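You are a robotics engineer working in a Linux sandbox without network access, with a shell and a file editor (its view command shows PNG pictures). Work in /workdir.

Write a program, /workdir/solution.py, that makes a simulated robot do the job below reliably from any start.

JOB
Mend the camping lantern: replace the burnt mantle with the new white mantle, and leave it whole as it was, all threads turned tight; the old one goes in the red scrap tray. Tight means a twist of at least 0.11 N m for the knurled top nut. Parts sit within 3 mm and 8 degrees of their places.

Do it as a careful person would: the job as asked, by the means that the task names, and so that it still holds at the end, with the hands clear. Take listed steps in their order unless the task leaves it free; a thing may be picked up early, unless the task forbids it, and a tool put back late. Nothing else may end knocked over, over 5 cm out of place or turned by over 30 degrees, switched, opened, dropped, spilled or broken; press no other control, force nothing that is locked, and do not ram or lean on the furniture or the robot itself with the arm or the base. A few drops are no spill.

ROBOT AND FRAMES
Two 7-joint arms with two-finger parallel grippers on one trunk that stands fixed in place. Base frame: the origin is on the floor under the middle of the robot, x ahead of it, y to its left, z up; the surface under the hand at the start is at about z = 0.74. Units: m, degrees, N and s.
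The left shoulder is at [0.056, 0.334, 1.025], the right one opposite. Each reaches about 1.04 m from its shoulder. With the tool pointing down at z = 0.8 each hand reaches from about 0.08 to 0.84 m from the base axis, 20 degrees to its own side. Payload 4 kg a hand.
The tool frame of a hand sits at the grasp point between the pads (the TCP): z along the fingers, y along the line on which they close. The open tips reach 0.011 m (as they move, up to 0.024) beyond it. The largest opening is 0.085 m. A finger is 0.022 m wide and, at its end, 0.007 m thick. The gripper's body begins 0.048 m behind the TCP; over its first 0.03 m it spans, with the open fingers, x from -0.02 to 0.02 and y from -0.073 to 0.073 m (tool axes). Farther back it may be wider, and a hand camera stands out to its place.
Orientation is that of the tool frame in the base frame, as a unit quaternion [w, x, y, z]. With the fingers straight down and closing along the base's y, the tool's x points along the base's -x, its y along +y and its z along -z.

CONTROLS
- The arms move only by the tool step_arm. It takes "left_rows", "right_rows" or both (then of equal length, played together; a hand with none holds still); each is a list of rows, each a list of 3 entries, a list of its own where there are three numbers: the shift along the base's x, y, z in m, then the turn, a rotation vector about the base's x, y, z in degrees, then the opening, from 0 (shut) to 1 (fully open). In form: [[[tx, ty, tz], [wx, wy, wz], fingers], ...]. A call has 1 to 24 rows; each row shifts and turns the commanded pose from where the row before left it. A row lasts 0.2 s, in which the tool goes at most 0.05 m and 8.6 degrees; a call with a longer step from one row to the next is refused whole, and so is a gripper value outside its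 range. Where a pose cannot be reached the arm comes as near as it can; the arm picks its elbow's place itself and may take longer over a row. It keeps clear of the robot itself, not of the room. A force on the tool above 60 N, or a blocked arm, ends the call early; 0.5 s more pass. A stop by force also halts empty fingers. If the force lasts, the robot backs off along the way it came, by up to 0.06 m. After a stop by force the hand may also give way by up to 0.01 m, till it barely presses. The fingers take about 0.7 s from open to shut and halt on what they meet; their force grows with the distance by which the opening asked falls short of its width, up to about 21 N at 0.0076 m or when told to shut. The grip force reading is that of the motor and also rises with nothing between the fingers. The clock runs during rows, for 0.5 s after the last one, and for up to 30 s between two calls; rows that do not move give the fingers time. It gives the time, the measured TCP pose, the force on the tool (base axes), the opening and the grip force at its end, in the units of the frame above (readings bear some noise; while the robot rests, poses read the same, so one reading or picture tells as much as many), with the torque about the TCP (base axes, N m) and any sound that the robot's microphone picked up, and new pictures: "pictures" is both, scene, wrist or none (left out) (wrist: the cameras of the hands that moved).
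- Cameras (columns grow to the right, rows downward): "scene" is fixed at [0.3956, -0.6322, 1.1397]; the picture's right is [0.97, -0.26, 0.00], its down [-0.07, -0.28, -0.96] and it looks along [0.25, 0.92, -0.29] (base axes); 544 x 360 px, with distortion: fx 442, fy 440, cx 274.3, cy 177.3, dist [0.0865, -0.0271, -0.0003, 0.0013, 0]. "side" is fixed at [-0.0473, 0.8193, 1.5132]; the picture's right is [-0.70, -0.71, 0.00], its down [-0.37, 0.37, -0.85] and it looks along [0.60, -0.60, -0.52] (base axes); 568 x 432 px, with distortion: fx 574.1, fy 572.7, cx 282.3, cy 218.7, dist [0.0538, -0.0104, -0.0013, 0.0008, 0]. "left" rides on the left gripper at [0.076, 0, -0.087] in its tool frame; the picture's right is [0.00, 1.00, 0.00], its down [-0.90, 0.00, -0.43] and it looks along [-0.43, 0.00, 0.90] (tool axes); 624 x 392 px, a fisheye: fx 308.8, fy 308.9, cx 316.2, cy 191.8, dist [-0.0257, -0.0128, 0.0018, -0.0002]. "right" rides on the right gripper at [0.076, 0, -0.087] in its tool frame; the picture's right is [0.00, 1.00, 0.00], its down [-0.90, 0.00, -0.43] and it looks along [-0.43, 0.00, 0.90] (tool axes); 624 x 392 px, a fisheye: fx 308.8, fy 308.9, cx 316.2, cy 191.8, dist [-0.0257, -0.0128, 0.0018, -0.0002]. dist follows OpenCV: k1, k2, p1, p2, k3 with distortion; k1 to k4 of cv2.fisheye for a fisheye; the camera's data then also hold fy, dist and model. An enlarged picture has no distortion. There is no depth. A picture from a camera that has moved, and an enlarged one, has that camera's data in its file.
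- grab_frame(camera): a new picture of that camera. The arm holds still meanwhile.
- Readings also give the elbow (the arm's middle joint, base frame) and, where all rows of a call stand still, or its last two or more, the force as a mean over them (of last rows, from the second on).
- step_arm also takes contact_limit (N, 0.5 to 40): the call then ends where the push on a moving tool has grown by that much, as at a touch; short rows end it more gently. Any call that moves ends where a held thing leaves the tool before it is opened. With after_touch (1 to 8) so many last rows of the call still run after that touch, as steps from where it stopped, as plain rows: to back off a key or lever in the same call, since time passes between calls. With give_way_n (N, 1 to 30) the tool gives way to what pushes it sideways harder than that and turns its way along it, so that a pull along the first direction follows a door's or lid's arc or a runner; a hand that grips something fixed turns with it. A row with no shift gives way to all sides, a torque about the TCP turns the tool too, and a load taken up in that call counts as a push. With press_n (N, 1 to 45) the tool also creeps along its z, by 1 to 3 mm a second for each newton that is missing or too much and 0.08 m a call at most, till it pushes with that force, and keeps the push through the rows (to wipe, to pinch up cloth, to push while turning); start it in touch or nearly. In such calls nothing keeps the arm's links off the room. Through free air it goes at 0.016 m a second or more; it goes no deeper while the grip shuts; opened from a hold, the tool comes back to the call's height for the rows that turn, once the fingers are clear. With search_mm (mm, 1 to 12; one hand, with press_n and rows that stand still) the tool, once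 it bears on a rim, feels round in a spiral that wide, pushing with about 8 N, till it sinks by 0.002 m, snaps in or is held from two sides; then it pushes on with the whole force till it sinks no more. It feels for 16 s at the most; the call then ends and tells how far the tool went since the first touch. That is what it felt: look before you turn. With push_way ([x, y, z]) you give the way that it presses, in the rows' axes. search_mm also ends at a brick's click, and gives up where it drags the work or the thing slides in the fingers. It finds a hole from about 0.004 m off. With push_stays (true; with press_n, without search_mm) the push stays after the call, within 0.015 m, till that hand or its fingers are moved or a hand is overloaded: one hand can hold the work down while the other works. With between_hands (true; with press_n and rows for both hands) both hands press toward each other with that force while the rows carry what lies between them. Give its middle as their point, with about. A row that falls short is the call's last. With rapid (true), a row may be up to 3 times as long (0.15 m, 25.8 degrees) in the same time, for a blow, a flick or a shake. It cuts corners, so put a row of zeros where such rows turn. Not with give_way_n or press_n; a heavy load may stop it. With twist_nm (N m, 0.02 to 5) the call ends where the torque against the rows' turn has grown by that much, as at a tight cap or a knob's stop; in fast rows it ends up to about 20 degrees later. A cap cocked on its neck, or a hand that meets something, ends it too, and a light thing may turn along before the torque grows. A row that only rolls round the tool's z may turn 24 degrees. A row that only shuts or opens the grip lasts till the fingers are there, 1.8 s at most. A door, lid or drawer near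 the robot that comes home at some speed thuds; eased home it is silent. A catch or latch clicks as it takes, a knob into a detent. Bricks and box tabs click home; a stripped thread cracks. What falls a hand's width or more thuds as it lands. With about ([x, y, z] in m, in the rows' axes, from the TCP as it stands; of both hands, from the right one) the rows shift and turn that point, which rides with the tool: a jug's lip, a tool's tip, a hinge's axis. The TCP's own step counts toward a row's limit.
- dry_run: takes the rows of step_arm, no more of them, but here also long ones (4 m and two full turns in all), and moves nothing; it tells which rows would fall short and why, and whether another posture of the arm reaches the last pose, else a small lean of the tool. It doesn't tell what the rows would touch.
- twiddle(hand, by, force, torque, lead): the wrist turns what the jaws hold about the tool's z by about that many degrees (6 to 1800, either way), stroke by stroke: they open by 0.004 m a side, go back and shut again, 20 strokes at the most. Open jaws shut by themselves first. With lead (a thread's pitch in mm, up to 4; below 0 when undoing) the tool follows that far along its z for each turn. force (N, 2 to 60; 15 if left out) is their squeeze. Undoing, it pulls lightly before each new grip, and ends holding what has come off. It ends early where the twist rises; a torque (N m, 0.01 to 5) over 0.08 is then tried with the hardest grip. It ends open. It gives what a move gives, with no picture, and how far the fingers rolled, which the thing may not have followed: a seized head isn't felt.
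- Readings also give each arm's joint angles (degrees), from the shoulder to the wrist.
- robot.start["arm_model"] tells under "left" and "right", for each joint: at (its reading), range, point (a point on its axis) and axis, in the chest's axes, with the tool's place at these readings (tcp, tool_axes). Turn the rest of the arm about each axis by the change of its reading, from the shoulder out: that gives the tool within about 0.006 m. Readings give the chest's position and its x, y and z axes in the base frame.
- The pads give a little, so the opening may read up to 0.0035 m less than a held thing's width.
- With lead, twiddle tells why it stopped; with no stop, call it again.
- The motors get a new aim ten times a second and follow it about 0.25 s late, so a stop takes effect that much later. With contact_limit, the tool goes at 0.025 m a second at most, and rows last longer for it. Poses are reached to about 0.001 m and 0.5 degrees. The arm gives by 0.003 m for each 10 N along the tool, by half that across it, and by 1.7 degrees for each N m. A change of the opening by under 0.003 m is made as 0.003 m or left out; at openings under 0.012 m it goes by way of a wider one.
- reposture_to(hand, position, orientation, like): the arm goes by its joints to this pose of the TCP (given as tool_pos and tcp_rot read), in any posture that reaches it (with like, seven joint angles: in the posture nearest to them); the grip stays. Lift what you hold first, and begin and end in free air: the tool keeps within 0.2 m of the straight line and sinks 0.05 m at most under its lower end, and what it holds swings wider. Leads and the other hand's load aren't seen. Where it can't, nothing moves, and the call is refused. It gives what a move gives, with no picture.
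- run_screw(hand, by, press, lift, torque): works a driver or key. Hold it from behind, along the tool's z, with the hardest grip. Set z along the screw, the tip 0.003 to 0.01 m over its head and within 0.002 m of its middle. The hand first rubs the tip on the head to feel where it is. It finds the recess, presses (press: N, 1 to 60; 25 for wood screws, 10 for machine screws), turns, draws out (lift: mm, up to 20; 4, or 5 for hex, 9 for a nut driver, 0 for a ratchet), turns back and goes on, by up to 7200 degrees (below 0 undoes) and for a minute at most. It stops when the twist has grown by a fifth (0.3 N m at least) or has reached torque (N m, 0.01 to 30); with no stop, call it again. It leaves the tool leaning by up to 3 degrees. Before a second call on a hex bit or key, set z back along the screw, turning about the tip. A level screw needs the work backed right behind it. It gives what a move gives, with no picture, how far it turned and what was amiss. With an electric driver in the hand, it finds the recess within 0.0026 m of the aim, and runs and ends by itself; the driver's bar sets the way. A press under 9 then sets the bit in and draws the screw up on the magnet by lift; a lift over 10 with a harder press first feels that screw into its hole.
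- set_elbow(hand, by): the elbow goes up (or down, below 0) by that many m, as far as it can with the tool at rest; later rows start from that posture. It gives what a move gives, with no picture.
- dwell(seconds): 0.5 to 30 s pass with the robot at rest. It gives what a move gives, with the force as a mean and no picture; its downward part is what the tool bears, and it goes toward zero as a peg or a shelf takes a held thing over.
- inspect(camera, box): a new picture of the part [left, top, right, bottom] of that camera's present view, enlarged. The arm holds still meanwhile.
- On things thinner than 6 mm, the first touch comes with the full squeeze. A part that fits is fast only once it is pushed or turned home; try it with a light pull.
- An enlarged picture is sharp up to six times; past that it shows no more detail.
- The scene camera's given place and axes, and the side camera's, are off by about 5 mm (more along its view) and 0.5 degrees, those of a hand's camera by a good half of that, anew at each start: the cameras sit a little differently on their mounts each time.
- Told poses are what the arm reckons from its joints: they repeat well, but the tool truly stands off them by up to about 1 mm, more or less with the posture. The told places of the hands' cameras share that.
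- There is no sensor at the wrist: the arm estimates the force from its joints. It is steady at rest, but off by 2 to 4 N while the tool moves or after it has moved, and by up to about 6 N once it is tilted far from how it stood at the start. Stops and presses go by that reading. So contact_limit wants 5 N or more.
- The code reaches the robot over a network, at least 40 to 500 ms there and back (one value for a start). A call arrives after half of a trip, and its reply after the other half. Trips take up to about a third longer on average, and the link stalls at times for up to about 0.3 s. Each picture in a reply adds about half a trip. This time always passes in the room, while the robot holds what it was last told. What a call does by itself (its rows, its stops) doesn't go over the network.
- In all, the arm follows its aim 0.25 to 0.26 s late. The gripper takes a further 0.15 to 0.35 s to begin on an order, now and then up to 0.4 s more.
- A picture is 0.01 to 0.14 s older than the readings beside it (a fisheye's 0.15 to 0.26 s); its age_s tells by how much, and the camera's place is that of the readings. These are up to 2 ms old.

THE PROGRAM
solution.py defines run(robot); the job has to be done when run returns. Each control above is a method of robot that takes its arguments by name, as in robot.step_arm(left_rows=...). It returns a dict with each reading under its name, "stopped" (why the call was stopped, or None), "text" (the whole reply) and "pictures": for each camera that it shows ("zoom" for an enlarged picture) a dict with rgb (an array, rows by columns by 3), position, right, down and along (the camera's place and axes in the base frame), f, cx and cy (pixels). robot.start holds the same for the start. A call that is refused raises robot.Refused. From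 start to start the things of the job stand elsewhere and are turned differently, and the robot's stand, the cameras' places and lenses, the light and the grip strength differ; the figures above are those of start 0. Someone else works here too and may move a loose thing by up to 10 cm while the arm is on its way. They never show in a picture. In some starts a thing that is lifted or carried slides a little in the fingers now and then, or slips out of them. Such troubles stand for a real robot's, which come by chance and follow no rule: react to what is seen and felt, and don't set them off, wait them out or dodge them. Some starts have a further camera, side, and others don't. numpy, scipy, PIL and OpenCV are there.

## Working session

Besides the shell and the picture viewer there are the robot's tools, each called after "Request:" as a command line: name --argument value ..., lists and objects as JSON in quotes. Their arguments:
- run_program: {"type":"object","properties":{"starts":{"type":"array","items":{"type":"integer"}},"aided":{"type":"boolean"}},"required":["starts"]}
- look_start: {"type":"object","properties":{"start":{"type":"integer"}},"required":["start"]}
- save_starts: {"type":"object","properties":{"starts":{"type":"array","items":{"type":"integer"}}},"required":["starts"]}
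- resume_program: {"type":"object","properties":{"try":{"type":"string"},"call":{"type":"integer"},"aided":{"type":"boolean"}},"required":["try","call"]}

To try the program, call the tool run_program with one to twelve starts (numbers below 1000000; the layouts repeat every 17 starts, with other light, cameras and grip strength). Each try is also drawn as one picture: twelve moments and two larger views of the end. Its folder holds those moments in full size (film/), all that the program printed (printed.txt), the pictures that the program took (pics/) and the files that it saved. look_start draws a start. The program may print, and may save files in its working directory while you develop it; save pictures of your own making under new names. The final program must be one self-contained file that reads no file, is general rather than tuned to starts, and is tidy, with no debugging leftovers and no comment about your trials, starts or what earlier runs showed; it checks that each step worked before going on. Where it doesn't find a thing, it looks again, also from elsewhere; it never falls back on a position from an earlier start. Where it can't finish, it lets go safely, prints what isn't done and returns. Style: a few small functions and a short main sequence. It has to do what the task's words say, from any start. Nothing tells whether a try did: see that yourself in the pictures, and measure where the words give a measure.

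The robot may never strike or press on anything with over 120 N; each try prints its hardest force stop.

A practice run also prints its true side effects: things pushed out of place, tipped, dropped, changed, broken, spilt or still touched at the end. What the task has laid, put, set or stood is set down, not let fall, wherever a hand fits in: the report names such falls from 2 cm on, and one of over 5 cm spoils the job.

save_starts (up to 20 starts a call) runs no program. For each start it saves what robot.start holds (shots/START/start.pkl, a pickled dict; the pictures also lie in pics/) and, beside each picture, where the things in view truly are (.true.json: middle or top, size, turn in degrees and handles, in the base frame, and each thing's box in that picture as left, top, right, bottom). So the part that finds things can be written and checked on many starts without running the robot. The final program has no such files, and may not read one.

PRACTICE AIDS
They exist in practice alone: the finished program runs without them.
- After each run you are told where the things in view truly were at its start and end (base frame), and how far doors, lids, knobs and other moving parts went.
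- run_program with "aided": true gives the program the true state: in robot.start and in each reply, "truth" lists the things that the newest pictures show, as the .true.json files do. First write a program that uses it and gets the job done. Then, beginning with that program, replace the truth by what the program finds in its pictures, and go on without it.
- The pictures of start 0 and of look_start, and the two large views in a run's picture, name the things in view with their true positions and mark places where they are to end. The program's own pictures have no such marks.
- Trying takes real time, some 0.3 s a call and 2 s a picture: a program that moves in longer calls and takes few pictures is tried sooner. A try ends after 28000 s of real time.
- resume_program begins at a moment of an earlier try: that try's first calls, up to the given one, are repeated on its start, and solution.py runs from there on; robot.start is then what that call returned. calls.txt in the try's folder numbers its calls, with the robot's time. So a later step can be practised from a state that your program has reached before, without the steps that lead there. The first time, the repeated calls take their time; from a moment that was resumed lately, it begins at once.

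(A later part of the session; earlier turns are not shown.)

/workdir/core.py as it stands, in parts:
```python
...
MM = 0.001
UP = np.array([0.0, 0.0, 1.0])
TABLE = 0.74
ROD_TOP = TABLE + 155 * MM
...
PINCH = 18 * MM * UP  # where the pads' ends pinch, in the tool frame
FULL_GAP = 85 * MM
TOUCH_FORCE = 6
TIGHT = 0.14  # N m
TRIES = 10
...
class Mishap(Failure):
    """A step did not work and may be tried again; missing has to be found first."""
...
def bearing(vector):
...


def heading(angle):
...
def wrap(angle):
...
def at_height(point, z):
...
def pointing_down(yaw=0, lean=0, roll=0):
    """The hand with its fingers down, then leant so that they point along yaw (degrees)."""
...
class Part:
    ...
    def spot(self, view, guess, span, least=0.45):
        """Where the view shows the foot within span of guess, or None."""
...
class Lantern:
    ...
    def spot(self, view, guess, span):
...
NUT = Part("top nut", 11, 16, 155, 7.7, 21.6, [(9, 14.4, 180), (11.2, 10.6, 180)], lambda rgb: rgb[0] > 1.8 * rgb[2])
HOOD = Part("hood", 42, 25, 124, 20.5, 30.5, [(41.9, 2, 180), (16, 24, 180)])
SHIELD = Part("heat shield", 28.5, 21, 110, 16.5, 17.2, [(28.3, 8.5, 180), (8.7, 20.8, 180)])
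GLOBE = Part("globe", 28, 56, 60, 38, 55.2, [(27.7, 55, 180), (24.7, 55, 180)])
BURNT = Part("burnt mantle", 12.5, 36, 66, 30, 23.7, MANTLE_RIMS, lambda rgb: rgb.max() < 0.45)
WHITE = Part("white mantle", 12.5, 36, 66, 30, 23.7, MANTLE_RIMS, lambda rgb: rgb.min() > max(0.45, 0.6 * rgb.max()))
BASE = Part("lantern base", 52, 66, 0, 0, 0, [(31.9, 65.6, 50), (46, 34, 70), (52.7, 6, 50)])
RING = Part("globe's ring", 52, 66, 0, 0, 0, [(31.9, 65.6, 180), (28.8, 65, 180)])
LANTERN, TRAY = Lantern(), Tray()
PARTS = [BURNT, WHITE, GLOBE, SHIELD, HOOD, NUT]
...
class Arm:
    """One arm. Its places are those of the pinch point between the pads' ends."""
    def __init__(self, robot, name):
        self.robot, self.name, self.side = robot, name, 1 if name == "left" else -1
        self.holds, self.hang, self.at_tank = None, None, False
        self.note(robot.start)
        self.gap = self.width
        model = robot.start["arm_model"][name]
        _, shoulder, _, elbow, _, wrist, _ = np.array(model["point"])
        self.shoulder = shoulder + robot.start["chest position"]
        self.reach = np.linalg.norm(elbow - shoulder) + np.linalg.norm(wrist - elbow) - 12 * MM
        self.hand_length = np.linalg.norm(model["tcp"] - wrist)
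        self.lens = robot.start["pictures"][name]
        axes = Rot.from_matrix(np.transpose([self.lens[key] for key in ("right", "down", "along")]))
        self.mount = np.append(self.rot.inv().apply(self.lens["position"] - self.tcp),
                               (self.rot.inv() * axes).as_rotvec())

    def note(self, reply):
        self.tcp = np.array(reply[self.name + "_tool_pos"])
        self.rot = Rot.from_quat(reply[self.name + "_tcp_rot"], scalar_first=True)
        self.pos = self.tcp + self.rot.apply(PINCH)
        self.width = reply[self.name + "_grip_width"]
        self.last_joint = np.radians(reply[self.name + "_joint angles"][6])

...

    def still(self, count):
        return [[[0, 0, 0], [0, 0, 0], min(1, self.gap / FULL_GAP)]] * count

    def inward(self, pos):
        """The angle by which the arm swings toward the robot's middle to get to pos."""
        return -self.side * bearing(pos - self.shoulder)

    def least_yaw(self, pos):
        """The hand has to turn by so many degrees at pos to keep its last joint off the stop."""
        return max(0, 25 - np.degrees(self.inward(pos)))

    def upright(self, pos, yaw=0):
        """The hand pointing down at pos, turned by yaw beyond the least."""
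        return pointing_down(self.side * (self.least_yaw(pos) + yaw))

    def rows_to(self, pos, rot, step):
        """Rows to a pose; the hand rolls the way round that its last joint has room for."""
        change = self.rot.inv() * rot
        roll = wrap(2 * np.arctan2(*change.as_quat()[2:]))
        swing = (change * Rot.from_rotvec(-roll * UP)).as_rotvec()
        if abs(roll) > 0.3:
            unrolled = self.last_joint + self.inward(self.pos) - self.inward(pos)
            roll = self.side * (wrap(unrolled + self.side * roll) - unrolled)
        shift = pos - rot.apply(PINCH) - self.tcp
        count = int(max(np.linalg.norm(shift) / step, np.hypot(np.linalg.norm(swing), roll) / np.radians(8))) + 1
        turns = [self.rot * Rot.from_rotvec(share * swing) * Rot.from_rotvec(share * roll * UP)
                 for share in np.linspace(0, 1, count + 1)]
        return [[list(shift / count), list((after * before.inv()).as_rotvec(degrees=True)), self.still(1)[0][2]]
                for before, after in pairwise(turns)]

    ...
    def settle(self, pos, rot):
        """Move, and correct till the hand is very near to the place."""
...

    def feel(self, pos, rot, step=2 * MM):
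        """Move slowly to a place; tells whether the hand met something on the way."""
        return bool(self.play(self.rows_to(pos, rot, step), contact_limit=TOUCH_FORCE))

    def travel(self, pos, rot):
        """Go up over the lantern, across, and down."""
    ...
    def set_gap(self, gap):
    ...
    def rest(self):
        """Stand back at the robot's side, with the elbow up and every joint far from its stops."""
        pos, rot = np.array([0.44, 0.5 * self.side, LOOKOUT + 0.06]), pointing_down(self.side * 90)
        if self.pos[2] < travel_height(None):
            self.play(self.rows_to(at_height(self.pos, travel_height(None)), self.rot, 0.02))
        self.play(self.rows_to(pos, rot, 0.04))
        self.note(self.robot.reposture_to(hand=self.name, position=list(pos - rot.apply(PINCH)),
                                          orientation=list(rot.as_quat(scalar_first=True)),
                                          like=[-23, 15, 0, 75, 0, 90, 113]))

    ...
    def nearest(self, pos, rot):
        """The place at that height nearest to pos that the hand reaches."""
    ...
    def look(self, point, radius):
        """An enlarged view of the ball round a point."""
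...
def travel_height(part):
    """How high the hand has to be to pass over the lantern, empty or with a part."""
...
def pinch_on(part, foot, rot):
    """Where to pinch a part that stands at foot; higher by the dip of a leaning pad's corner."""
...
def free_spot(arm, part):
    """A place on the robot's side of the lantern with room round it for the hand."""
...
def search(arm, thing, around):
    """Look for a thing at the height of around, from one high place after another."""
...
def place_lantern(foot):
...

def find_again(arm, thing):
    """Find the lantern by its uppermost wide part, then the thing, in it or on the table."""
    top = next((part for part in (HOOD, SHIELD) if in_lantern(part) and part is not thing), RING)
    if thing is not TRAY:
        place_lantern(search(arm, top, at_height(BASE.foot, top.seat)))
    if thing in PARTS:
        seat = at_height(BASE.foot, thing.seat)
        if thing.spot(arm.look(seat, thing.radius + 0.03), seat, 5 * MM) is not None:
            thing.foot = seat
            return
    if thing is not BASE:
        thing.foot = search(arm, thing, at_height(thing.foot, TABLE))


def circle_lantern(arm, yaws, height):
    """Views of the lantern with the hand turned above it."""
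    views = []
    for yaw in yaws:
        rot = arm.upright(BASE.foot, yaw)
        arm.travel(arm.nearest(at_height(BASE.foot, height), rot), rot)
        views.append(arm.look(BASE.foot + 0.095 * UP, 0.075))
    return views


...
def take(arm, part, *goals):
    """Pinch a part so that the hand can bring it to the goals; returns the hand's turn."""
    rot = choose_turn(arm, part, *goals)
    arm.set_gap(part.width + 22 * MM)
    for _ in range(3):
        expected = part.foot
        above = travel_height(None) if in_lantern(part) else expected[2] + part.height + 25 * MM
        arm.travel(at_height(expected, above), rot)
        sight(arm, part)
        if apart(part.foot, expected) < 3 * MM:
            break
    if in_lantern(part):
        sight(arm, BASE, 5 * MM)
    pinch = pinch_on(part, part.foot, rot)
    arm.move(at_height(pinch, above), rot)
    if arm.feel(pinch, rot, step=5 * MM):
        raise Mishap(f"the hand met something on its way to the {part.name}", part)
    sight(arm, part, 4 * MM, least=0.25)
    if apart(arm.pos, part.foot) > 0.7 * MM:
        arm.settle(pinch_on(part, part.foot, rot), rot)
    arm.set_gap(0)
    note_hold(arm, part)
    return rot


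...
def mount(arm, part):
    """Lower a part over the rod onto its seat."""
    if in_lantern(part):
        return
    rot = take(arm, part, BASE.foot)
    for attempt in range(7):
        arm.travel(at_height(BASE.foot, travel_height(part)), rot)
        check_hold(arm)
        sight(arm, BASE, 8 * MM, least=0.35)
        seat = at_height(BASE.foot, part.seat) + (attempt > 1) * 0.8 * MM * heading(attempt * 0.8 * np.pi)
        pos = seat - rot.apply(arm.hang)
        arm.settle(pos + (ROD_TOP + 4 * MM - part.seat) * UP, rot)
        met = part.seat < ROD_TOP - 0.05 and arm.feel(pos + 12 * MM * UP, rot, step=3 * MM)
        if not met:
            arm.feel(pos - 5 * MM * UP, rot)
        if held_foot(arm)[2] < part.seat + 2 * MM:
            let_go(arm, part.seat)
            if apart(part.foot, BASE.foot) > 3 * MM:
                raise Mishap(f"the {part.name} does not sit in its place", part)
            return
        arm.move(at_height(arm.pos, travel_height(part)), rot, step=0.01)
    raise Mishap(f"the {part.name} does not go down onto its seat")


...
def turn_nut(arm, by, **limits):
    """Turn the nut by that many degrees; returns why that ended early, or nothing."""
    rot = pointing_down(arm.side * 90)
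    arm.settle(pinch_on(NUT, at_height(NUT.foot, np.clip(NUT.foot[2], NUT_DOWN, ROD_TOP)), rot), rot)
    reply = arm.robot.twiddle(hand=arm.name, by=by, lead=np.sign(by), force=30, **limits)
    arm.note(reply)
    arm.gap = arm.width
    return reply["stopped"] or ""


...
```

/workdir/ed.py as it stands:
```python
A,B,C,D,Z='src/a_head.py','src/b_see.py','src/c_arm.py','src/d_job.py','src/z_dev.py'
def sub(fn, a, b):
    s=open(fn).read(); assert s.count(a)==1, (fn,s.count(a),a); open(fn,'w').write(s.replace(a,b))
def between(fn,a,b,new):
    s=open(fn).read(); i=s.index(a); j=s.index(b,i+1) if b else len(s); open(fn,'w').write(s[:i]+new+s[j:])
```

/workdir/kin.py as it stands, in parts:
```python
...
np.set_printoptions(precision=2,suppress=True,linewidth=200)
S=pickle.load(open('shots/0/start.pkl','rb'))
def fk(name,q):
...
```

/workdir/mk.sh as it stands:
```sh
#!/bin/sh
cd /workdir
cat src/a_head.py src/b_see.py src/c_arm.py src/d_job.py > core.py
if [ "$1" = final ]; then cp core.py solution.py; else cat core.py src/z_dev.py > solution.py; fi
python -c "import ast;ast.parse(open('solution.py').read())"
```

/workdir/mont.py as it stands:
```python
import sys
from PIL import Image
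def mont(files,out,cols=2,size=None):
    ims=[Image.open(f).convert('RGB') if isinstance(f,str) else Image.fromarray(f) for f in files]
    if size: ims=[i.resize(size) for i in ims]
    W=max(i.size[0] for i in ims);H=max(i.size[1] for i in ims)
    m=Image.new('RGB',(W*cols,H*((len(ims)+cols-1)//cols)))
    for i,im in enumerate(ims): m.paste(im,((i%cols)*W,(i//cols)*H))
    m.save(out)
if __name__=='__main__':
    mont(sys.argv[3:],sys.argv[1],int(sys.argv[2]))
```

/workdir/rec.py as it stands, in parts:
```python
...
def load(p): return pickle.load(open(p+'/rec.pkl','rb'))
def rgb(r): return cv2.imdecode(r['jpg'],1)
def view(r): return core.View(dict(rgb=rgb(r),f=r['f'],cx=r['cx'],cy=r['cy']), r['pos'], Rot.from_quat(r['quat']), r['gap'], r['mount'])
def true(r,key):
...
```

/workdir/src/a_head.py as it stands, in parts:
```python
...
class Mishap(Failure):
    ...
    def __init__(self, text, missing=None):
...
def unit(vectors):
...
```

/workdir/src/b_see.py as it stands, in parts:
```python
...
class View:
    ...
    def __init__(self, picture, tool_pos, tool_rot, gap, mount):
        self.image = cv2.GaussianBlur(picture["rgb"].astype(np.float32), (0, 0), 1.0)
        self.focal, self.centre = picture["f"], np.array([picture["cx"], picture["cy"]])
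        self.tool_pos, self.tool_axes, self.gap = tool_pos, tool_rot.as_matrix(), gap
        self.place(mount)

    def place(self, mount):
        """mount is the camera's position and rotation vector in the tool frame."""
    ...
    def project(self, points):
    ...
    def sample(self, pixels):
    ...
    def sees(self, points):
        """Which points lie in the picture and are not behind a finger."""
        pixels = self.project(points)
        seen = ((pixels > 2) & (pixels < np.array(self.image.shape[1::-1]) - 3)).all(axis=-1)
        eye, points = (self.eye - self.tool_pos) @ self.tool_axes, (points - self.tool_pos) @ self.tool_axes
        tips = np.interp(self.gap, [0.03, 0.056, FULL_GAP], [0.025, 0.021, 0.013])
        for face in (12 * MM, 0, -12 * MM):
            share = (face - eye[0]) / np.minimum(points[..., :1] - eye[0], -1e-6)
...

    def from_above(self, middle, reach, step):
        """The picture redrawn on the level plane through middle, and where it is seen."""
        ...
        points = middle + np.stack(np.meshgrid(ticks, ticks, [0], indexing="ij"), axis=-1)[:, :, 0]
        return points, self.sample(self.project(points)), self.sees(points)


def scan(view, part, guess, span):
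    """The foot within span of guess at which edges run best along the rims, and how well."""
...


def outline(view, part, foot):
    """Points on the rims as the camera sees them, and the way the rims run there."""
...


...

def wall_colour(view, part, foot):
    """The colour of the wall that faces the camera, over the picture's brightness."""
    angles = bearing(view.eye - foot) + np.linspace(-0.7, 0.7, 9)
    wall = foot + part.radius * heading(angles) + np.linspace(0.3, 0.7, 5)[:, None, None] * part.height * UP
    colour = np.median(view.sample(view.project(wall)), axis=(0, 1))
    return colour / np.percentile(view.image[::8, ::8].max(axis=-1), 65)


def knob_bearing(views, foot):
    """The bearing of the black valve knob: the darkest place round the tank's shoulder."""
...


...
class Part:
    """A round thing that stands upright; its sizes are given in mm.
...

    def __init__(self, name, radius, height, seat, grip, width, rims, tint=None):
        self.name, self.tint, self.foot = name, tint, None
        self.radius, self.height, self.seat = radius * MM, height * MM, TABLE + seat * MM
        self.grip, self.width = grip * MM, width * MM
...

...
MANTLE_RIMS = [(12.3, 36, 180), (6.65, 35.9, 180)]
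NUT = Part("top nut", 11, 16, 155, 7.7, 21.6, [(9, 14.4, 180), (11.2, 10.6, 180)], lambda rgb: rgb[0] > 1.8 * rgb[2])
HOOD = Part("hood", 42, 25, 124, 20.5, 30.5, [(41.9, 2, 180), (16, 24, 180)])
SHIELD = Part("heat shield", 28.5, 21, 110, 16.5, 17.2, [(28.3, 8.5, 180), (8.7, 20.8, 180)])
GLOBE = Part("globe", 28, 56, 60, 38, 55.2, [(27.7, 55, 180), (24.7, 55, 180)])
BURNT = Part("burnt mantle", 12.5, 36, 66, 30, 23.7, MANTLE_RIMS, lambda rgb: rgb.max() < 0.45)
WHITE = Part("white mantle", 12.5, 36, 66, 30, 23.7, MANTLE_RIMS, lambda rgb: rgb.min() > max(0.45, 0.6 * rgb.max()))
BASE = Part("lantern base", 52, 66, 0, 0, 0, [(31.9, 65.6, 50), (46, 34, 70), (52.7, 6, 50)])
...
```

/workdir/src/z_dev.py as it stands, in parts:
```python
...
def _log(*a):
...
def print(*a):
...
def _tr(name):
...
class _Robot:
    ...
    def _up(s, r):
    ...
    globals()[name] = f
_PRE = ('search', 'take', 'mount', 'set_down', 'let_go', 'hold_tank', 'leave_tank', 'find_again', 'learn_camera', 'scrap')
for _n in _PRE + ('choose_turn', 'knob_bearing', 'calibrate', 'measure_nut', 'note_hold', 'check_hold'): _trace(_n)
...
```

View /workdir/v/a.png

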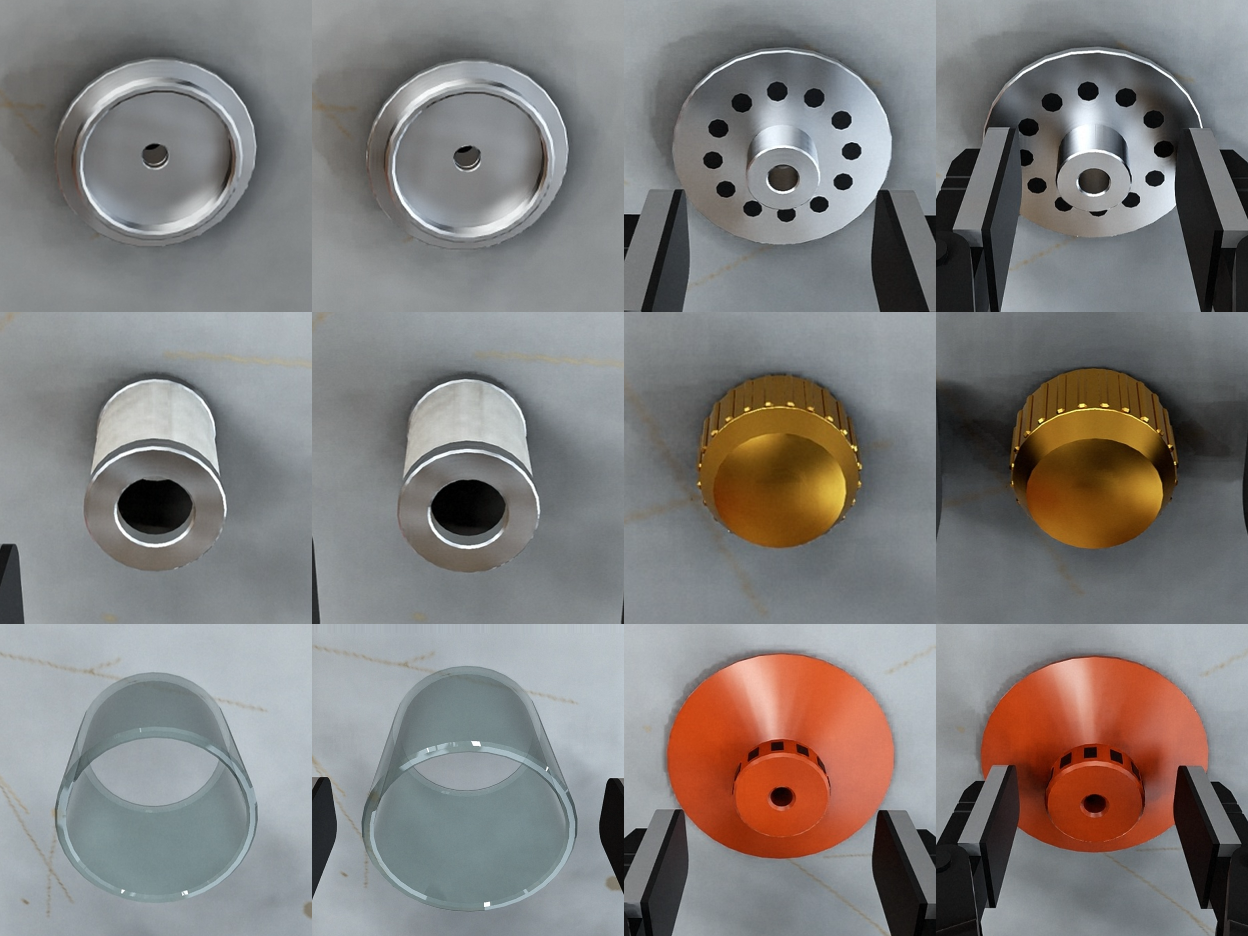

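```bash
cd /workdir && python - <<'EOF'
from ed import *
between(C,'    def note(self, reply)','    def still(','''    def note(self, reply, aim=None):
        """Take in a reply's readings; a small miss of the aim is mostly scatter, not to be chased."""
        self.tcp = np.array(reply[self.name + "_tool_pos"])
        self.rot = Rot.from_quat(reply[self.name + "_tcp_rot"], scalar_first=True)
        self.pos = self.tcp + self.rot.apply(PINCH)
        self.width = reply[self.name + "_grip_width"]
        self.last_joint = np.radians(reply[self.name + "_joint angles"][6])
        arrived = aim is not None and not reply["stopped"] and np.linalg.norm(self.tcp - aim) < 1.5 * MM
        self.aim = 0.7 * aim + 0.3 * self.tcp if arrived else self.tcp

    def play(self, rows, **options):
        """Run rows; returns why they were stopped, or None."""
        for batch in (rows[start:start + 24] for start in range(0, len(rows), 24)):
            reply = self.robot.step_arm(**{self.name + "_rows": batch}, pictures="none", **options)
            self.note(reply, self.aim + np.sum([row[0] for row in batch], axis=0))
            if self.holds and ("left the tool" in (reply["stopped"] or "") or self.width < self.holds.width / 2):
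                part, self.holds = self.holds, None
                part.foot = at_height(self.pos, TABLE)
                raise Mishap(f"the {part.name} slipped out of the fingers", part)
            if reply["stopped"]:
                return reply["stopped"]
        return None

''')
between(C,'    def inward(self','    def upright','''    def least_yaw(self, pos):
        """The hand has to turn by so many degrees at pos to keep its last joint off the stop."""
        return max(0, 25 + self.side * np.degrees(bearing(pos - self.shoulder)))

''')
between(C,'    def rows_to(self','    def feel(','''    def angles(self, rot, near=ROLL_MIDDLE):
        """A turn of the hand as its lean about x and y, and its yaw within half a turn of near."""
        turn = rot * pointing_down().inv()
        yaw = self.side * near + wrap(2 * np.arctan2(*turn.as_quat()[2:]) - self.side * near)
        return np.append((turn * Rot.from_rotvec(-yaw * UP)).as_rotvec()[:2], yaw)

    def rows_to(self, pos, rot, step):
        """Rows to a pose, rolling the way round that the last joint has room for; no rot, no turn."""
        leaning = self.rot.apply(UP)[2] > -0.87
        start = self.angles(self.rot, ROLL_MIDDLE if leaning else np.radians(160) - self.last_joint)
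        end, rot = (start, self.rot) if rot is None else (self.angles(rot), rot)
        shift = pos - rot.apply(PINCH) - self.aim
        turning = np.linalg.norm((end - start)[:2]) + abs(end - start)[2]
        count = int(max(np.linalg.norm(shift) / step, turning / np.radians(8))) + 1
        turns = [Rot.from_rotvec([x, y, 0]) * Rot.from_rotvec(yaw * UP) for x, y, yaw in np.linspace(start, end, count + 1)]
        return [[list(shift / count), list((after * before.inv()).as_rotvec(degrees=True)), self.still(1)[0][2]]
                for before, after in pairwise(turns)]

    def move(self, pos, rot=None, step=0.035):
        for near in (2 * MM, 3 * MM, 8 * MM):
            stopped = self.play(self.rows_to(pos, rot, step) + self.still(1))
            if stopped:
                break
            if np.linalg.norm(self.pos - pos) < near:
                return
        raise Mishap(f"the {self.name} hand did not get there: {stopped or 'out of reach'}")

''')
sub(C,"travel_height(None)), self.rot, 0.02))","travel_height(None)), None, 0.02))")
sub(A,'TOUCH_FORCE = 6\n','ROLL_MIDDLE = np.radians(130)  # the middle of the yaws that the job needs of a hand\nTOUCH_FORCE = 6\n')
sub(D,"        arm.settle(pinch_on(part, part.foot, rot), rot)","        arm.move(pinch_on(part, part.foot, rot), rot)")
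sub(D,"        arm.settle(pos + (ROD_TOP","        arm.move(pos + (ROD_TOP")
sub(D,"    arm.settle(pinch_on(NUT","    arm.move(pinch_on(NUT")
between(D,'def find_again(','def circle_lantern','''def find_lantern(arm):
    """Look at the tank from above its place; if it is gone, search for the lantern's uppermost wide part."""
    arm.set_gap(FULL_GAP)
    rot = arm.upright(BASE.foot)
    arm.travel(arm.nearest(at_height(BASE.foot, travel_height(None) + 0.01), rot), rot)
    foot = BASE.spot(arm.look(BASE.foot + 0.05 * UP, 0.09), BASE.foot, 20 * MM, least=0.6)
    if foot is None:
        top = next(filter(in_lantern, (HOOD, SHIELD, GLOBE)), RING)
        foot = search(arm, top, at_height(BASE.foot, top.seat))
    place_lantern(foot)


def find_again(arm, thing):
    """Find the lantern, then the thing, in it or on the table."""
    find_lantern(arm)
    if thing in PARTS:
        seat = at_height(BASE.foot, thing.seat)
        if thing.spot(arm.look(seat, thing.radius + 0.03), seat, 7 * MM) is not None:
            thing.foot = seat
            return
    if thing is not BASE:
        thing.foot = search(arm, thing, at_height(thing.foot, TABLE))


''')
sub(Z,"'scrap')","'scrap', 'find_lantern')")
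EOF
./mk.sh; grep -n "  mount" runs/013_start28/log.txt runs/013_start23/log.txt runs/013_start22/log.txt| cut -c1-140; grep -n "mount white" runs/013_start{28,23,22,2}/log.txt; cat > e_drop.py <<'EOF'

# ---- experiment: let parts fall, then take search pictures ----
_MOUNTS = MOUNTS
def _foot(p): t = _tr(p.name); return np.array([*t['centre'][:2], t['foot_top_z'][0]])
def _setup(robot):
    robot._up(robot._r.grab_frame(camera='scene'))
    r = robot._r.step_arm(left_rows=[[[0,0,0],[0,0,0],1]], pictures='both'); robot._up(r)
    st = dict(robot._r.start); st.update(r); st['pictures'] = dict(r['pictures']); st['pictures']['right'] = robot._r.grab_frame(camera='right')['pictures']['right']
    st.setdefault('arm_model', _ARM_MODEL); robot.start = st
    arm, helper = Arm(robot, 'left'), Arm(robot, 'right')
    key = min(_MOUNTS, key=lambda k: np.hypot(*(np.array(k) - _tr('lantern base')['centre'][:2])))
    arm.mount = np.array(_MOUNTS[key])
    for p in (*PARTS, BASE, TRAY): p.foot = _foot(p)
    return arm, helper
EOF
python - <<'EOF'
from rec import *
import pickle
M={}
for s in (28,23,22,2,17):
    R=load('runs/013_start%d'%s); r=R[-1]; M[tuple(float(x) for x in true(r,'base')[:2])]=[round(float(x),6) for x in r['mount']]
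st=pickle.load(open('shots/0/start.pkl','rb'))
s=open('e_drop.py').read().replace('= MOUNTS','= %r\n_ARM_MODEL = %r'%(M,st['arm_model']))
open('src/e_setup.py','w').write(s); print(len(s))
EOF
cat > src/e_drop.py <<'EOF'
def _run0(robot):
    arm, helper = _setup(robot)
    rng = np.random.default_rng()
    for part in (NUT, WHITE, GLOBE, SHIELD, HOOD, BURNT):
        for k in range(3):
            goal = free_spot(arm, part) + [*rng.uniform(-.02, .02, 2), 0]
            try:
                rot = take(arm, part, goal)
                v = heading(rng.uniform(0, 6.3)) * 0.03
                arm.travel(at_height(goal - 2.5 * v, travel_height(part)), rot)
            except Mishap as m:
                _log('mishap', m); arm.set_gap(FULL_GAP); break
            arm.holds = None; arm.gap = arm.width + 0.012
            arm.play([[list(v), [0, 0, 0], min(1, arm.gap / FULL_GAP)]] * 4 + arm.still(8))
            robot._up(robot._r.grab_frame(camera='scene')); arm.look(goal, 0.15)
            t = _tr(part.name); _log('DROP', part.name, np.round((np.array(t['centre']) - goal) * 1e3), t['tilt'], t['yaw']); _bi.print(part.name, np.round((np.array(t['centre']) - goal) * 1e3), t['tilt'])
            for p in PARTS: p.foot = _foot(p)
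            if abs(t['tilt']) > 5 and not (part in (WHITE, BURNT, GLOBE) and t['tilt'] > 175): break
        arm.set_gap(FULL_GAP); _S['ctx'] = 'fallen ' + part.name
        if part.foot[2] < 0.7: continue
        for d in ((-.1, .06, .31), (-.2, -.08, .31), (-.06, -.07, .31), (0, 0, .18)):
            p = arm.nearest(part.foot + d, pointing_down()); p[0] = max(p[0], .33)
            try: arm.travel(p, arm.upright(p))
            except Mishap: continue
            arm.look(part.foot + [*rng.uniform(-.07, .07, 2), 0], 0.15); arm.look(part.foot + [0, 0, .015], part.radius + 0.035)
EOF
cat core.py src/z_dev.py src/e_setup.py src/e_drop.py > solution.py; sed -n 195,201p runs/013_start28/calls.txt | cut -c1-150
```

```text
runs/013_start28/log.txt:19:  53   67.7   mount [-3.  -2.4  4.9] [0.3 0.1 0. ] [648.8 127.8 864. ] T(649 128 864.0 t0 y-55)
runs/013_start23/log.txt:16:  64   75.7   mount [-1.3 -0.4  1.1] [-0.3 -0.   0. ] [565.2 180.2 864. ] T(565 180 864.0 t0 y-163)
runs/013_start22/log.txt:17:  68   96.1   mount [0.3 0.7 2.2] [0.1 0.2 0. ] [567.5 235.2 864. ] T(567 235 864.0 t0 y-174)
runs/013_start28/log.txt:90: 199  476.2 mount white mantle
runs/013_start23/log.txt:89: 214  492.8 mount white mantle
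runs/013_start22/log.txt:91: 205  505.6 mount white mantle
runs/013_start2/log.txt:89: 195  459.5 mount white mantle
2729
195 473.0 s step_arm
196 475.0 s step_arm
197 475.1 s inspect
198 476.2 s step_arm
199 476.4 s inspect
200 478.3 s step_arm
201 480.2 s step_arm
```

Request:
resume_program --try "013_start28" --call 198 --aided true

```text
start 28: the program ran to its end; ended at 705 s after 199 calls; force stops 0; side effects: ln burnt was dropped, not set down; picture: runs/014_start28/film.png
truly, at the start (base frame, m): lantern base middle [0.649, 0.128, 0.818], turned -55.0 degrees; white mantle middle [0.448, -0.007, 0.758], turned -131.0 degrees; lantern globe middle [0.649, 0.128, 0.828], turned -55.0 degrees; heat shield middle [0.649, 0.128, 0.86], turned -55.0 degrees; lantern hood middle [0.649, 0.128, 0.876], turned -55.0 degrees; knurled top nut middle [0.649, 0.128, 0.897], turned -55.0 degrees; burnt mantle middle [0.649, 0.128, 0.824], turned -55.0 degrees; red scrap tray top [0.69, -0.12, 0.744], turned -90.0 degrees; red scrap tray middle [0.69, -0.12, 0.752], turned -90.0 degrees
truly, at the end (base frame, m): 
white mantle [-16.  22.  18.] 0
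white mantle [  59. -246.   11.] 90
globe [ 58. -29.  28.] 90
heat shield [ 53.  52. 175.] 0
hood [-16.  -1.  12.] 0
burnt mantle [237. -91.  22.] 0
```

```bash
cd /workdir; grep -v "spot\|turn\|note_hold" runs/014_start28/log.txt | cut -c1-330
```

```text
   0  477.3 take top nut
  10  490.8   stop left [508.9 188.4 852.9] [-0.6, 0.1, 2.1] stopped in row 5 (left hand): the held thing left  
  10  490.8 mishap the top nut slipped out of the fingers
  25  504.3 take white mantle
  38  523.9   stop left [524.4  37.6 952.8] [-1.1, -0.1, 0.7]  ['heard: thud']
  39  523.9 DROP white mantle [-16.  22.  18.] 0 -122.0
  39  523.9 take white mantle
  51  541.7   stop left [472.   82.3 952.7] [-0.9, 0.1, 0.9]  ['heard: thud, thud']
  52  541.7 DROP white mantle [  59. -246.   11.] 90 -177.0
  66  553.7 take globe
  79  577.1   stop left [500.2 117.4 960. ] [0.5, 1.0, 2.5]  ['heard: thud']
  80  577.1 DROP globe [ 58. -29.  28.] 90 -110.0
  94  588.8 take heat shield
 108  610.1   stop left [409.3  38.2 939.7] [1.4, 0.2, 1.5]  ['heard: thud']
 109  610.1 DROP heat shield [ 53.  52. 175.] 0 -53.0
 109  610.1 take heat shield
 112  613.7 mishap the heat shield is not where it was
 121  624.2   joints left [ 26.   28.5 -27.7  36.3  14.3 117.6 136.2] [ 434.9   51.2 1232. ]
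 126  626.4 take hood
 138  644.9   stop left [660.9 316.  943.9] [-0.3, -0.8, 2.7]  ['heard: thud']
 139  644.9 DROP hood [-16.  -1.  12.] 0 -55.0
 139  644.9 take hood
 143  649.8 mishap the hood is not where it was
 158  663.6 take burnt mantle
 170  684.4   stop left [493.1 -25.8 951.1] [-0.8, 1.1, 2.2]  ['heard: thud']
 171  684.4 DROP burnt mantle [237. -91.  22.] 0 -53.0
 171  684.4 take burnt mantle
 175  690.3 mishap the burnt mantle is not where it was
 190  704.3 END nutT(504 200 740.0 t0 y-89) hoodT(609 288 740.0 t0 y-55) shieldT(495 121 904.0 t0 y-53) globeT(587 53 729.0 t90 y-110) burntT(693 -122 744.0 t0 y-53) whiteT(565 -193 735.0 t90 y-177) baseT(649 128 740.0 t0 y-55) trayT(690 -120 740.0 t0 y-90)
```

View /workdir/runs/014_start28/film.png

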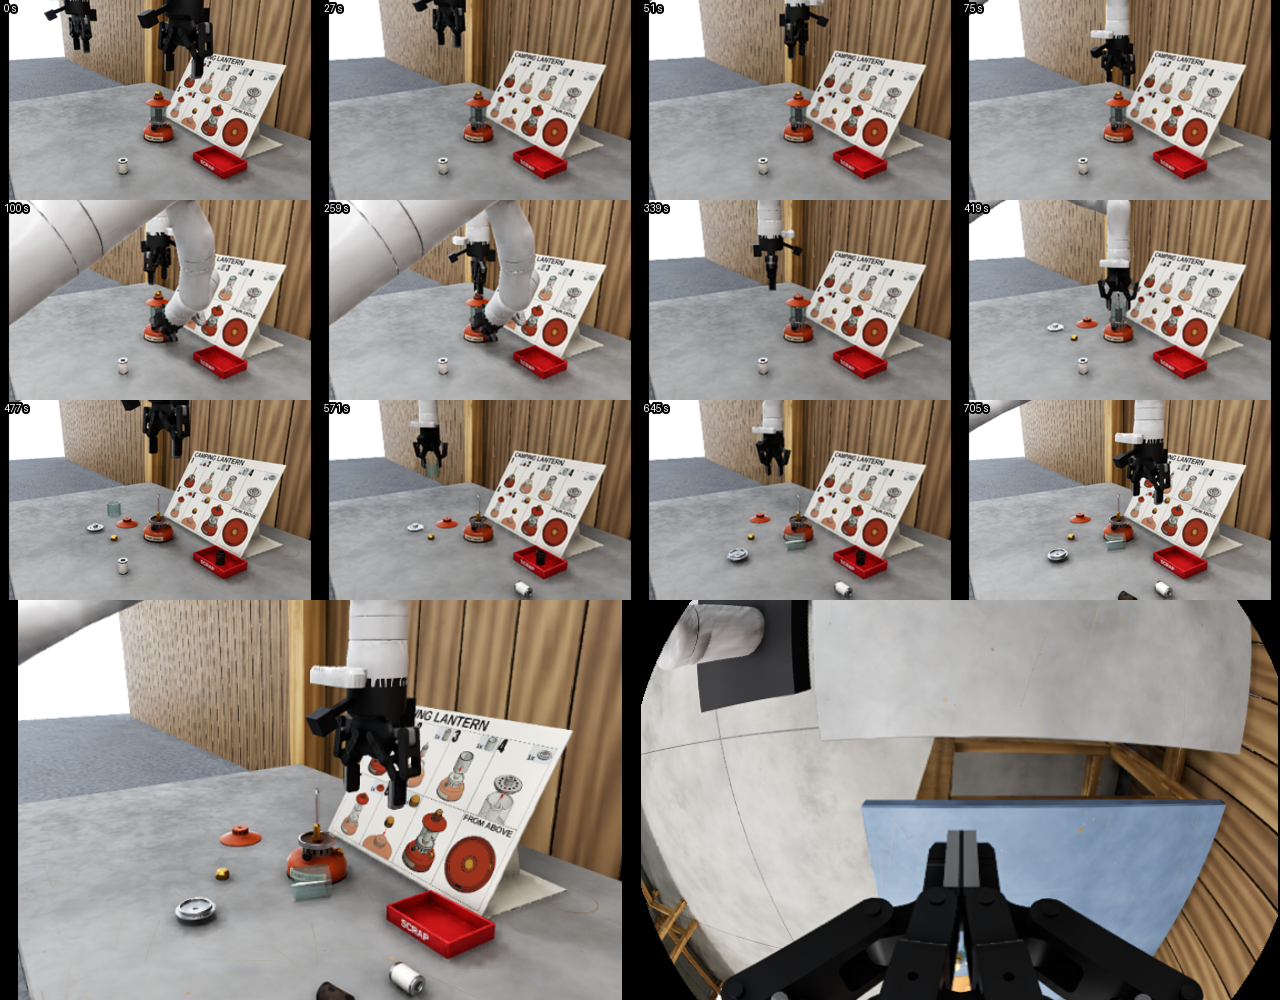

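```bash
cd /workdir && cat > t6.py <<'EOF'
from rec import *
R=load('runs/014_start28')
print([(r['n'],r['ctx']) for r in R if 'fallen' in r['ctx']][::8])
sel=[r for r in R if r['ctx'] in('fallen white mantle','fallen globe')]
mont([rgb(r) for r in sel[:16]],'v/a.png',4,(312,312))
for r in R:
    if r['n']>50 and r['n']%6==0: print(r['n'],[(k[:5],t['centre'],t['tilt'],t['yaw']) for k,t in r['truth'].items() if any(w in k for w in('white','globe','shield'))])
EOF
python t6.py | cut -c1-220
```

```text
[(15, 'fallen top nut'), (55, 'fallen white mantle'), (83, 'fallen globe'), (116, 'fallen heat shield'), (148, 'fallen hood'), (180, 'fallen burnt mantle')]
66 [('white', [0.565, -0.193, 0.751], 90, -177.0), ('lante', [0.609, 0.409, 0.768], 0, -58.0), ('heat ', [0.489, 0.308, 0.75], 0, -55.0)]
84 [('white', [0.565, -0.193, 0.751], 90, -177.0), ('lante', [0.587, 0.053, 0.768], 90, -110.0), ('heat ', [0.489, 0.308, 0.75], 0, -55.0)]
90 [('white', [0.565, -0.193, 0.751], 90, -177.0), ('lante', [0.587, 0.053, 0.768], 90, -110.0), ('heat ', [0.489, 0.308, 0.75], 0, -55.0)]
102 [('white', [0.565, -0.193, 0.751], 90, -177.0), ('lante', [0.587, 0.053, 0.768], 90, -110.0), ('heat ', [0.489, 0.308, 0.75], 0, -55.0)]
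120 [('white', [0.565, -0.193, 0.751], 90, -177.0), ('lante', [0.587, 0.053, 0.768], 90, -110.0), ('heat ', [0.495, 0.121, 0.915], 0, -53.0)]
126 [('white', [0.565, -0.193, 0.751], 90, -177.0), ('lante', [0.587, 0.053, 0.768], 90, -110.0), ('heat ', [0.495, 0.121, 0.915], 0, -53.0)]
162 [('white', [0.565, -0.193, 0.751], 90, -177.0), ('lante', [0.587, 0.053, 0.768], 90, -110.0), ('heat ', [0.495, 0.121, 0.915], 0, -53.0)]
180 [('white', [0.565, -0.193, 0.751], 90, -177.0), ('lante', [0.587, 0.053, 0.768], 90, -110.0), ('heat ', [0.495, 0.121, 0.915], 0, -53.0)]
186 [('white', [0.565, -0.193, 0.751], 90, -177.0), ('lante', [0.587, 0.053, 0.768], 90, -110.0), ('heat ', [0.495, 0.121, 0.915], 0, -53.0)]
```

View /workdir/v/a.png

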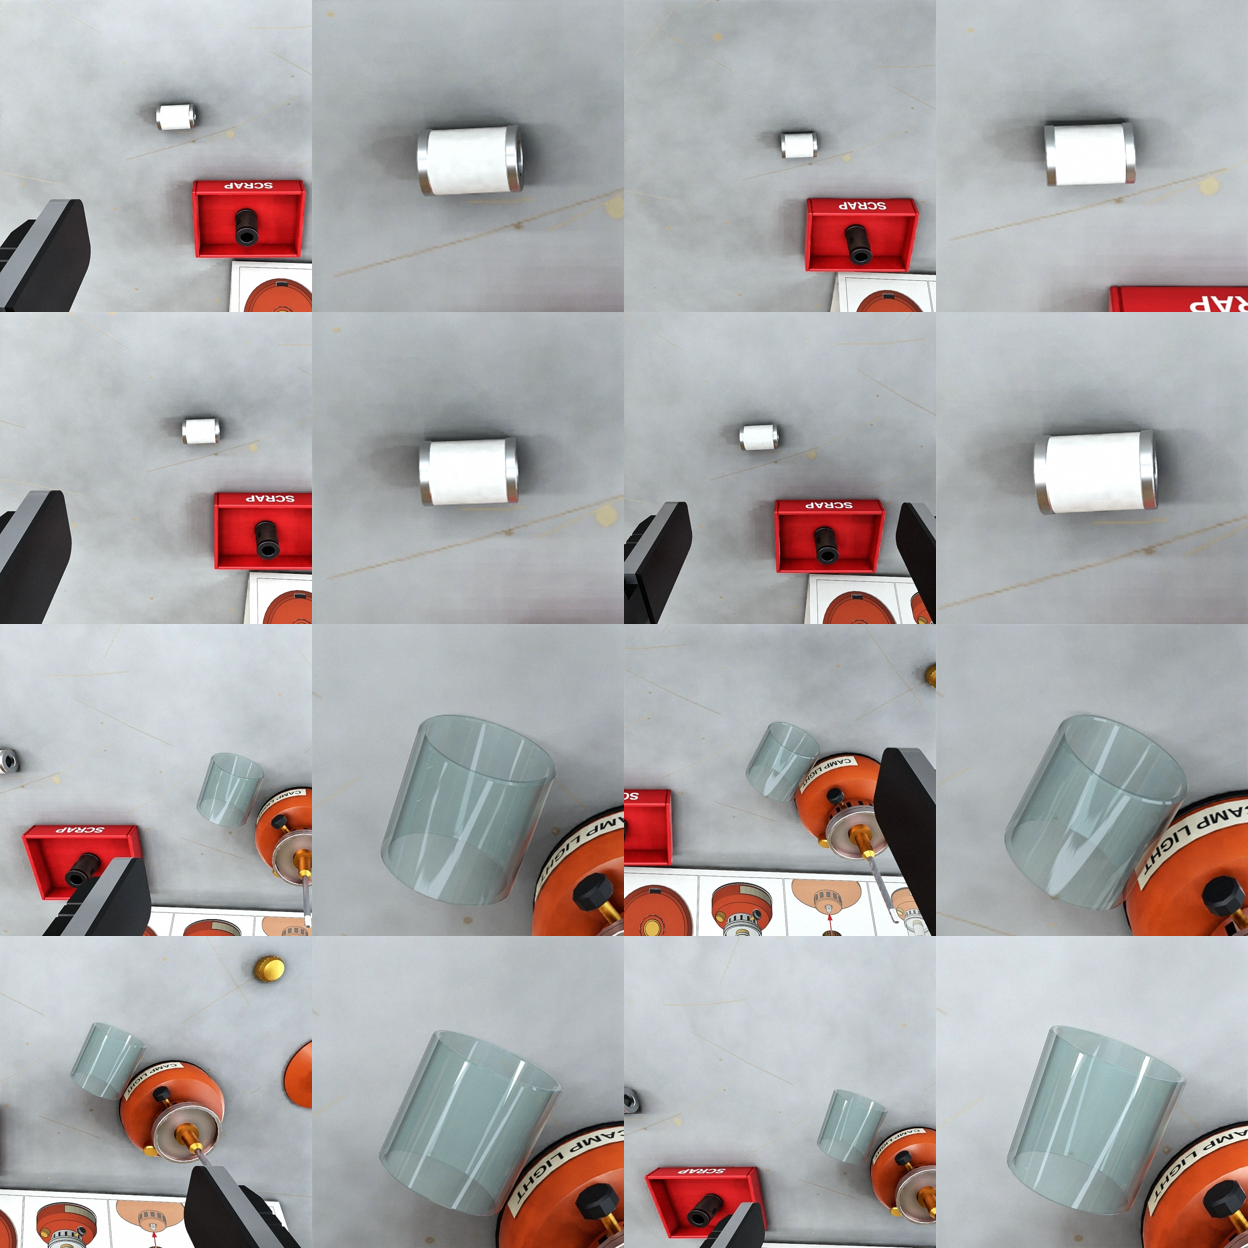

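```bash
cd /workdir && python - <<'EOF'
from ed import *
sub(B,'''        self.place(mount)

''','''        self.hidden = []  # balls round other things, as (middle, radius)
        self.place(mount)

''')
sub(B,'''"""Which points lie in the picture and are not behind a finger."""''','''"""Which points lie in the picture, and neither behind a finger nor in line with a hidden thing."""''')
sub(B,'''        eye, points = (self.eye - self.tool_pos)''','''        for middle, radius in self.hidden:
            seen &= np.linalg.norm(np.cross(unit(points - self.eye), middle - self.eye), axis=-1) > radius
        eye, points = (self.eye - self.tool_pos)''')
between(B,'def scan(','def outline','''    def edge_runs(self, middle, cells, step):
        """The redrawn picture's edges as complex numbers up to 1, at twice the angle of their normals."""
        _, image, seen = self.from_above(middle, cells * step, step)
        slope = np.gradient(image, axis=0) + 1j * np.gradient(image, axis=1)
        run = (slope ** 2).sum(axis=-1)
        return run * seen / (abs(run) + 4 * max(1, step / (0.6 * MM)) ** 2), seen

    def colour(self, points):
        """The colour at some points, over the picture's brightness."""
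        colour = np.median(self.sample(self.project(points)), axis=(0, 1))
        return colour / np.percentile(self.image[::8, ::8].max(axis=-1), 65)


def scan(view, part, guess, span):
    """The foot within span of guess at which edges run best along the rims, and how well."""
    step = max(0.3 * MM, np.linalg.norm(guess - view.eye) / view.focal)
    toward, cells, score = heading(bearing(view.eye - guess)), round(span / step), 0
    for radius, height, arc in part.rims:
        margin = round(radius / step) + 4
        run, seen = view.edge_runs(guess + height * UP, cells + margin, step)
        ticks = np.arange(-margin, margin + 1)
        spoke = ticks[:, None] + 1j * ticks
        ring = np.exp(-0.5 * (abs(spoke) - radius / step) ** 2)
        ring *= abs(np.angle(spoke / complex(*toward[:2]))) <= arc
        wanted = ring * np.exp(2j * np.angle(spoke)) / ring.sum()
        match = cv2.filter2D(run.real, -1, wanted.real) + cv2.filter2D(run.imag, -1, wanted.imag)
        shown = cv2.filter2D(seen.astype(float), -1, abs(wanted))
        score = score + (match / np.maximum(shown, 0.5))[margin:-margin, margin:-margin]
    best = np.unravel_index(score.argmax(), score.shape)
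    return guess + np.append(np.subtract(best, cells) * step, 0), score.max() / len(part.rims)


def silhouettes(view, part, middles, axis):
    """The outlines of a part lying at each of middles, thrown onto their level: ends, sides, ends, sides."""
    along = np.linspace(0, part.profile[-1, 1], 9)
    radii, arc = np.interp(along, *part.profile.T[::-1]), np.exp(1j * np.linspace(0, np.pi, 9))
    along = np.array([along[[0] * 9], along, along[[-1] * 9], along[::-1]]) - part.height / 2
    around = np.array([radii[0] * arc, -radii, -radii[-1] * arc, radii[::-1]])
    rays = view.eye - middles
    side = unit(np.cross(axis, rays))
    out = np.cross(side, axis) * np.sign(rays @ axis)[:, None]
    points = (middles[:, None, None] + along[..., None] * axis + around.real[..., None] * side[:, None, None]
              + around.imag[..., None] * out[:, None, None]) - view.eye
    return view.eye + points * (-rays[0, 2] / points[..., 2:])


def scan_lying(view, part, guess, span):
    """Like scan for a part on its side; also gives the way from its foot to its top."""
    step, level = MM, guess + part.radius * UP
    margin = round(2 * part.height / step)
    cells = round(span / step) + margin
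    run, _ = view.edge_runs(level, cells, step)
    busy = cv2.blur(abs(run), (margin // 2, margin // 2))[margin:-margin, margin:-margin] > 0.08
    middles = level + np.pad(np.argwhere(busy) + margin - cells, ((0, 0), (0, 1))) * step
    best = guess, 0, UP
    for axis in heading(np.radians(np.arange(0, 360, 7.5))) if busy.any() else ():
        corners = (silhouettes(view, part, middles, axis) - level) @ [1, 1j, 0] / step + cells * (1 + 1j)
        halfway, way = (corners[..., 1:] + corners[..., :-1]) / 2, np.diff(corners)
        found = run[np.rint(halfway.real).astype(int), np.rint(halfway.imag).astype(int)]
        match = -(found * np.conj(way) / (way + 1e-9)).real.mean(axis=-1)
        score = (2 * match.mean(axis=-1) + match.min(axis=-1)) / 3
        if score.max() > best[1]:
            best = at_height(middles[score.argmax()], guess[2]), score.max(), axis
    return best


''')
sub(B,'''        return points, self.sample(self.project(points)), self.sees(points)


    def edge_runs''','''        return points, self.sample(self.project(points)), self.sees(points)

    def edge_runs''')
between(B,'def wall_colour(','def knob_bearing','''def wall_colour(view, part, foot):
    """The colour of the wall that faces the camera."""
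    angles = bearing(view.eye - foot) + np.linspace(-0.7, 0.7, 9)
    heights = np.linspace(0.3, 0.7, 5)[:, None, None] * part.height
    return view.colour(foot + part.radius * heading(angles) + heights * UP)


''')
sub(B,'''    def __init__(self, name, radius, height, seat, grip, width, rims, tint=None):
        self.name, self.tint, self.foot = name, tint, None
''','''    def __init__(self, name, radius, height, seat, grip, width, rims, tint=None, profile=(), under=()):
        self.name, self.tint, self.foot = name, tint, None
        self.profile = np.array(profile) * MM
        self.overturned = under and Part(name, radius, height, 0, 0, 0, under, tint)
''')
sub(B,"lambda rgb: rgb[0] > 1.8 * rgb[2])","lambda rgb: rgb[0] > 1.8 * rgb[2],\n           profile=[(11, 0), (11, 10.6), (9, 14.4)], under=[(10.8, 16, 180), (3, 16, 180)])")
sub(B,"[(41.9, 2, 180), (16, 24, 180)])","[(41.9, 2, 180), (16, 24, 180)], under=[(41.9, 24, 180)])")
sub(B,"[(28.3, 8.5, 180), (8.7, 20.8, 180)])","[(28.3, 8.5, 180), (8.7, 20.8, 180)],\n              under=[(28.3, 15, 180), (21.3, 21, 180)])")
sub(B,"[(27.7, 55, 180), (24.7, 55, 180)])","[(27.7, 55, 180), (24.7, 55, 180)], profile=[(27.8, 0), (27.8, 56)])")
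sub(B,"lambda rgb: rgb.max() < 0.45)","lambda rgb: rgb.max() < 0.45, [(12.2, 0), (12.2, 36)])")
sub(B,"0.6 * rgb.max()))","0.6 * rgb.max()),\n             [(12.2, 0), (12.2, 36)])")
EOF
./mk.sh; cat > t7.py <<'EOF'
from rec import *
import time
R=load('runs/014_start28')
for ctx,part,key in (('fallen white mantle',core.WHITE,'white'),('fallen globe',core.GLOBE,'globe')):
    for i,r in enumerate([r for r in R if r['ctx']==ctx]):
        v=view(r); f=core.at_height(true(r,key),.74)
        g=f+[.004,-.003,0]; span=.008
        if i%2==0:
            ray=v.axes@np.r_[(np.array([312,312])-v.centre)/v.focal,1]; g=v.eye+ray*(.74-v.eye[2])/ray[2]; span=.11
        t=time.time(); p,sc,ax=core.scan_lying(v,part,g,span); t=time.time()-t
        up=core.scan(v,part,g,span)
        print(key,span,'%.2f'%sc,(p-f)*1e3,'%.0f'%np.degrees(core.bearing(ax)),'upright %.2f'%up[1],'%.1fs'%t, v.colour(v.from_above(p+[0,0,part.radius],.004,.001)[0]))
EOF
python t7.py
```

```text
white 0.11 0.96 [138.77  69.22   0.  ] 0 upright 0.91 8.1s [0.24 0.2  0.2 ]
white 0.008 0.65 [-1.  4.  0.] 98 upright 0.11 0.1s [1.38 1.42 1.42]
white 0.11 0.79 [-1.14 -1.77  0.  ] 90 upright 0.91 8.1s [1.36 1.36 1.36]
white 0.008 0.73 [-2. -1.  0.] -90 upright 0.11 0.1s [1.28 1.28 1.28]
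white 0.11 0.77 [ 1.72 -0.18  0.  ] 90 upright 0.38 8.4s [1.26 1.26 1.26]
white 0.008 0.78 [2. 0. 0.] -83 upright 0.11 0.0s [1.4 1.4 1.4]
white 0.11 0.95 [136.72  71.91   0.  ] 7 upright 0.90 8.3s [0.24 0.18 0.16]
white 0.008 0.70 [-2. -1.  0.] -83 upright 0.12 0.0s [1.34 1.34 1.34]
globe 0.11 0.74 [ 1.02 -0.49  0.  ] -22 upright 0.43 8.1s [0.76 0.89 0.89]
globe 0.008 0.74 [0. 0. 0.] 158 upright 0.20 0.1s [0.8  0.92 0.93]
globe 0.11 0.66 [-1.07 -1.34  0.  ] 158 upright 0.53 7.5s [0.74 0.86 0.86]
globe 0.008 0.64 [ 0. -1.  0.] -22 upright 0.20 0.1s [0.74 0.86 0.86]
globe 0.11 0.72 [ 1.56 -0.47  0.  ] -22 upright 0.65 7.2s [0.72 0.85 0.85]
globe 0.008 0.71 [ 0. -1.  0.] 158 upright 0.22 0.1s [0.72 0.85 0.85]
globe 0.11 0.74 [ 0.15 -1.    0.  ] 158 upright 0.42 8.5s [0.7  0.82 0.82]
globe 0.008 0.69 [1. 0. 0.] 158 upright 0.18 0.1s [0.72 0.84 0.85]
```

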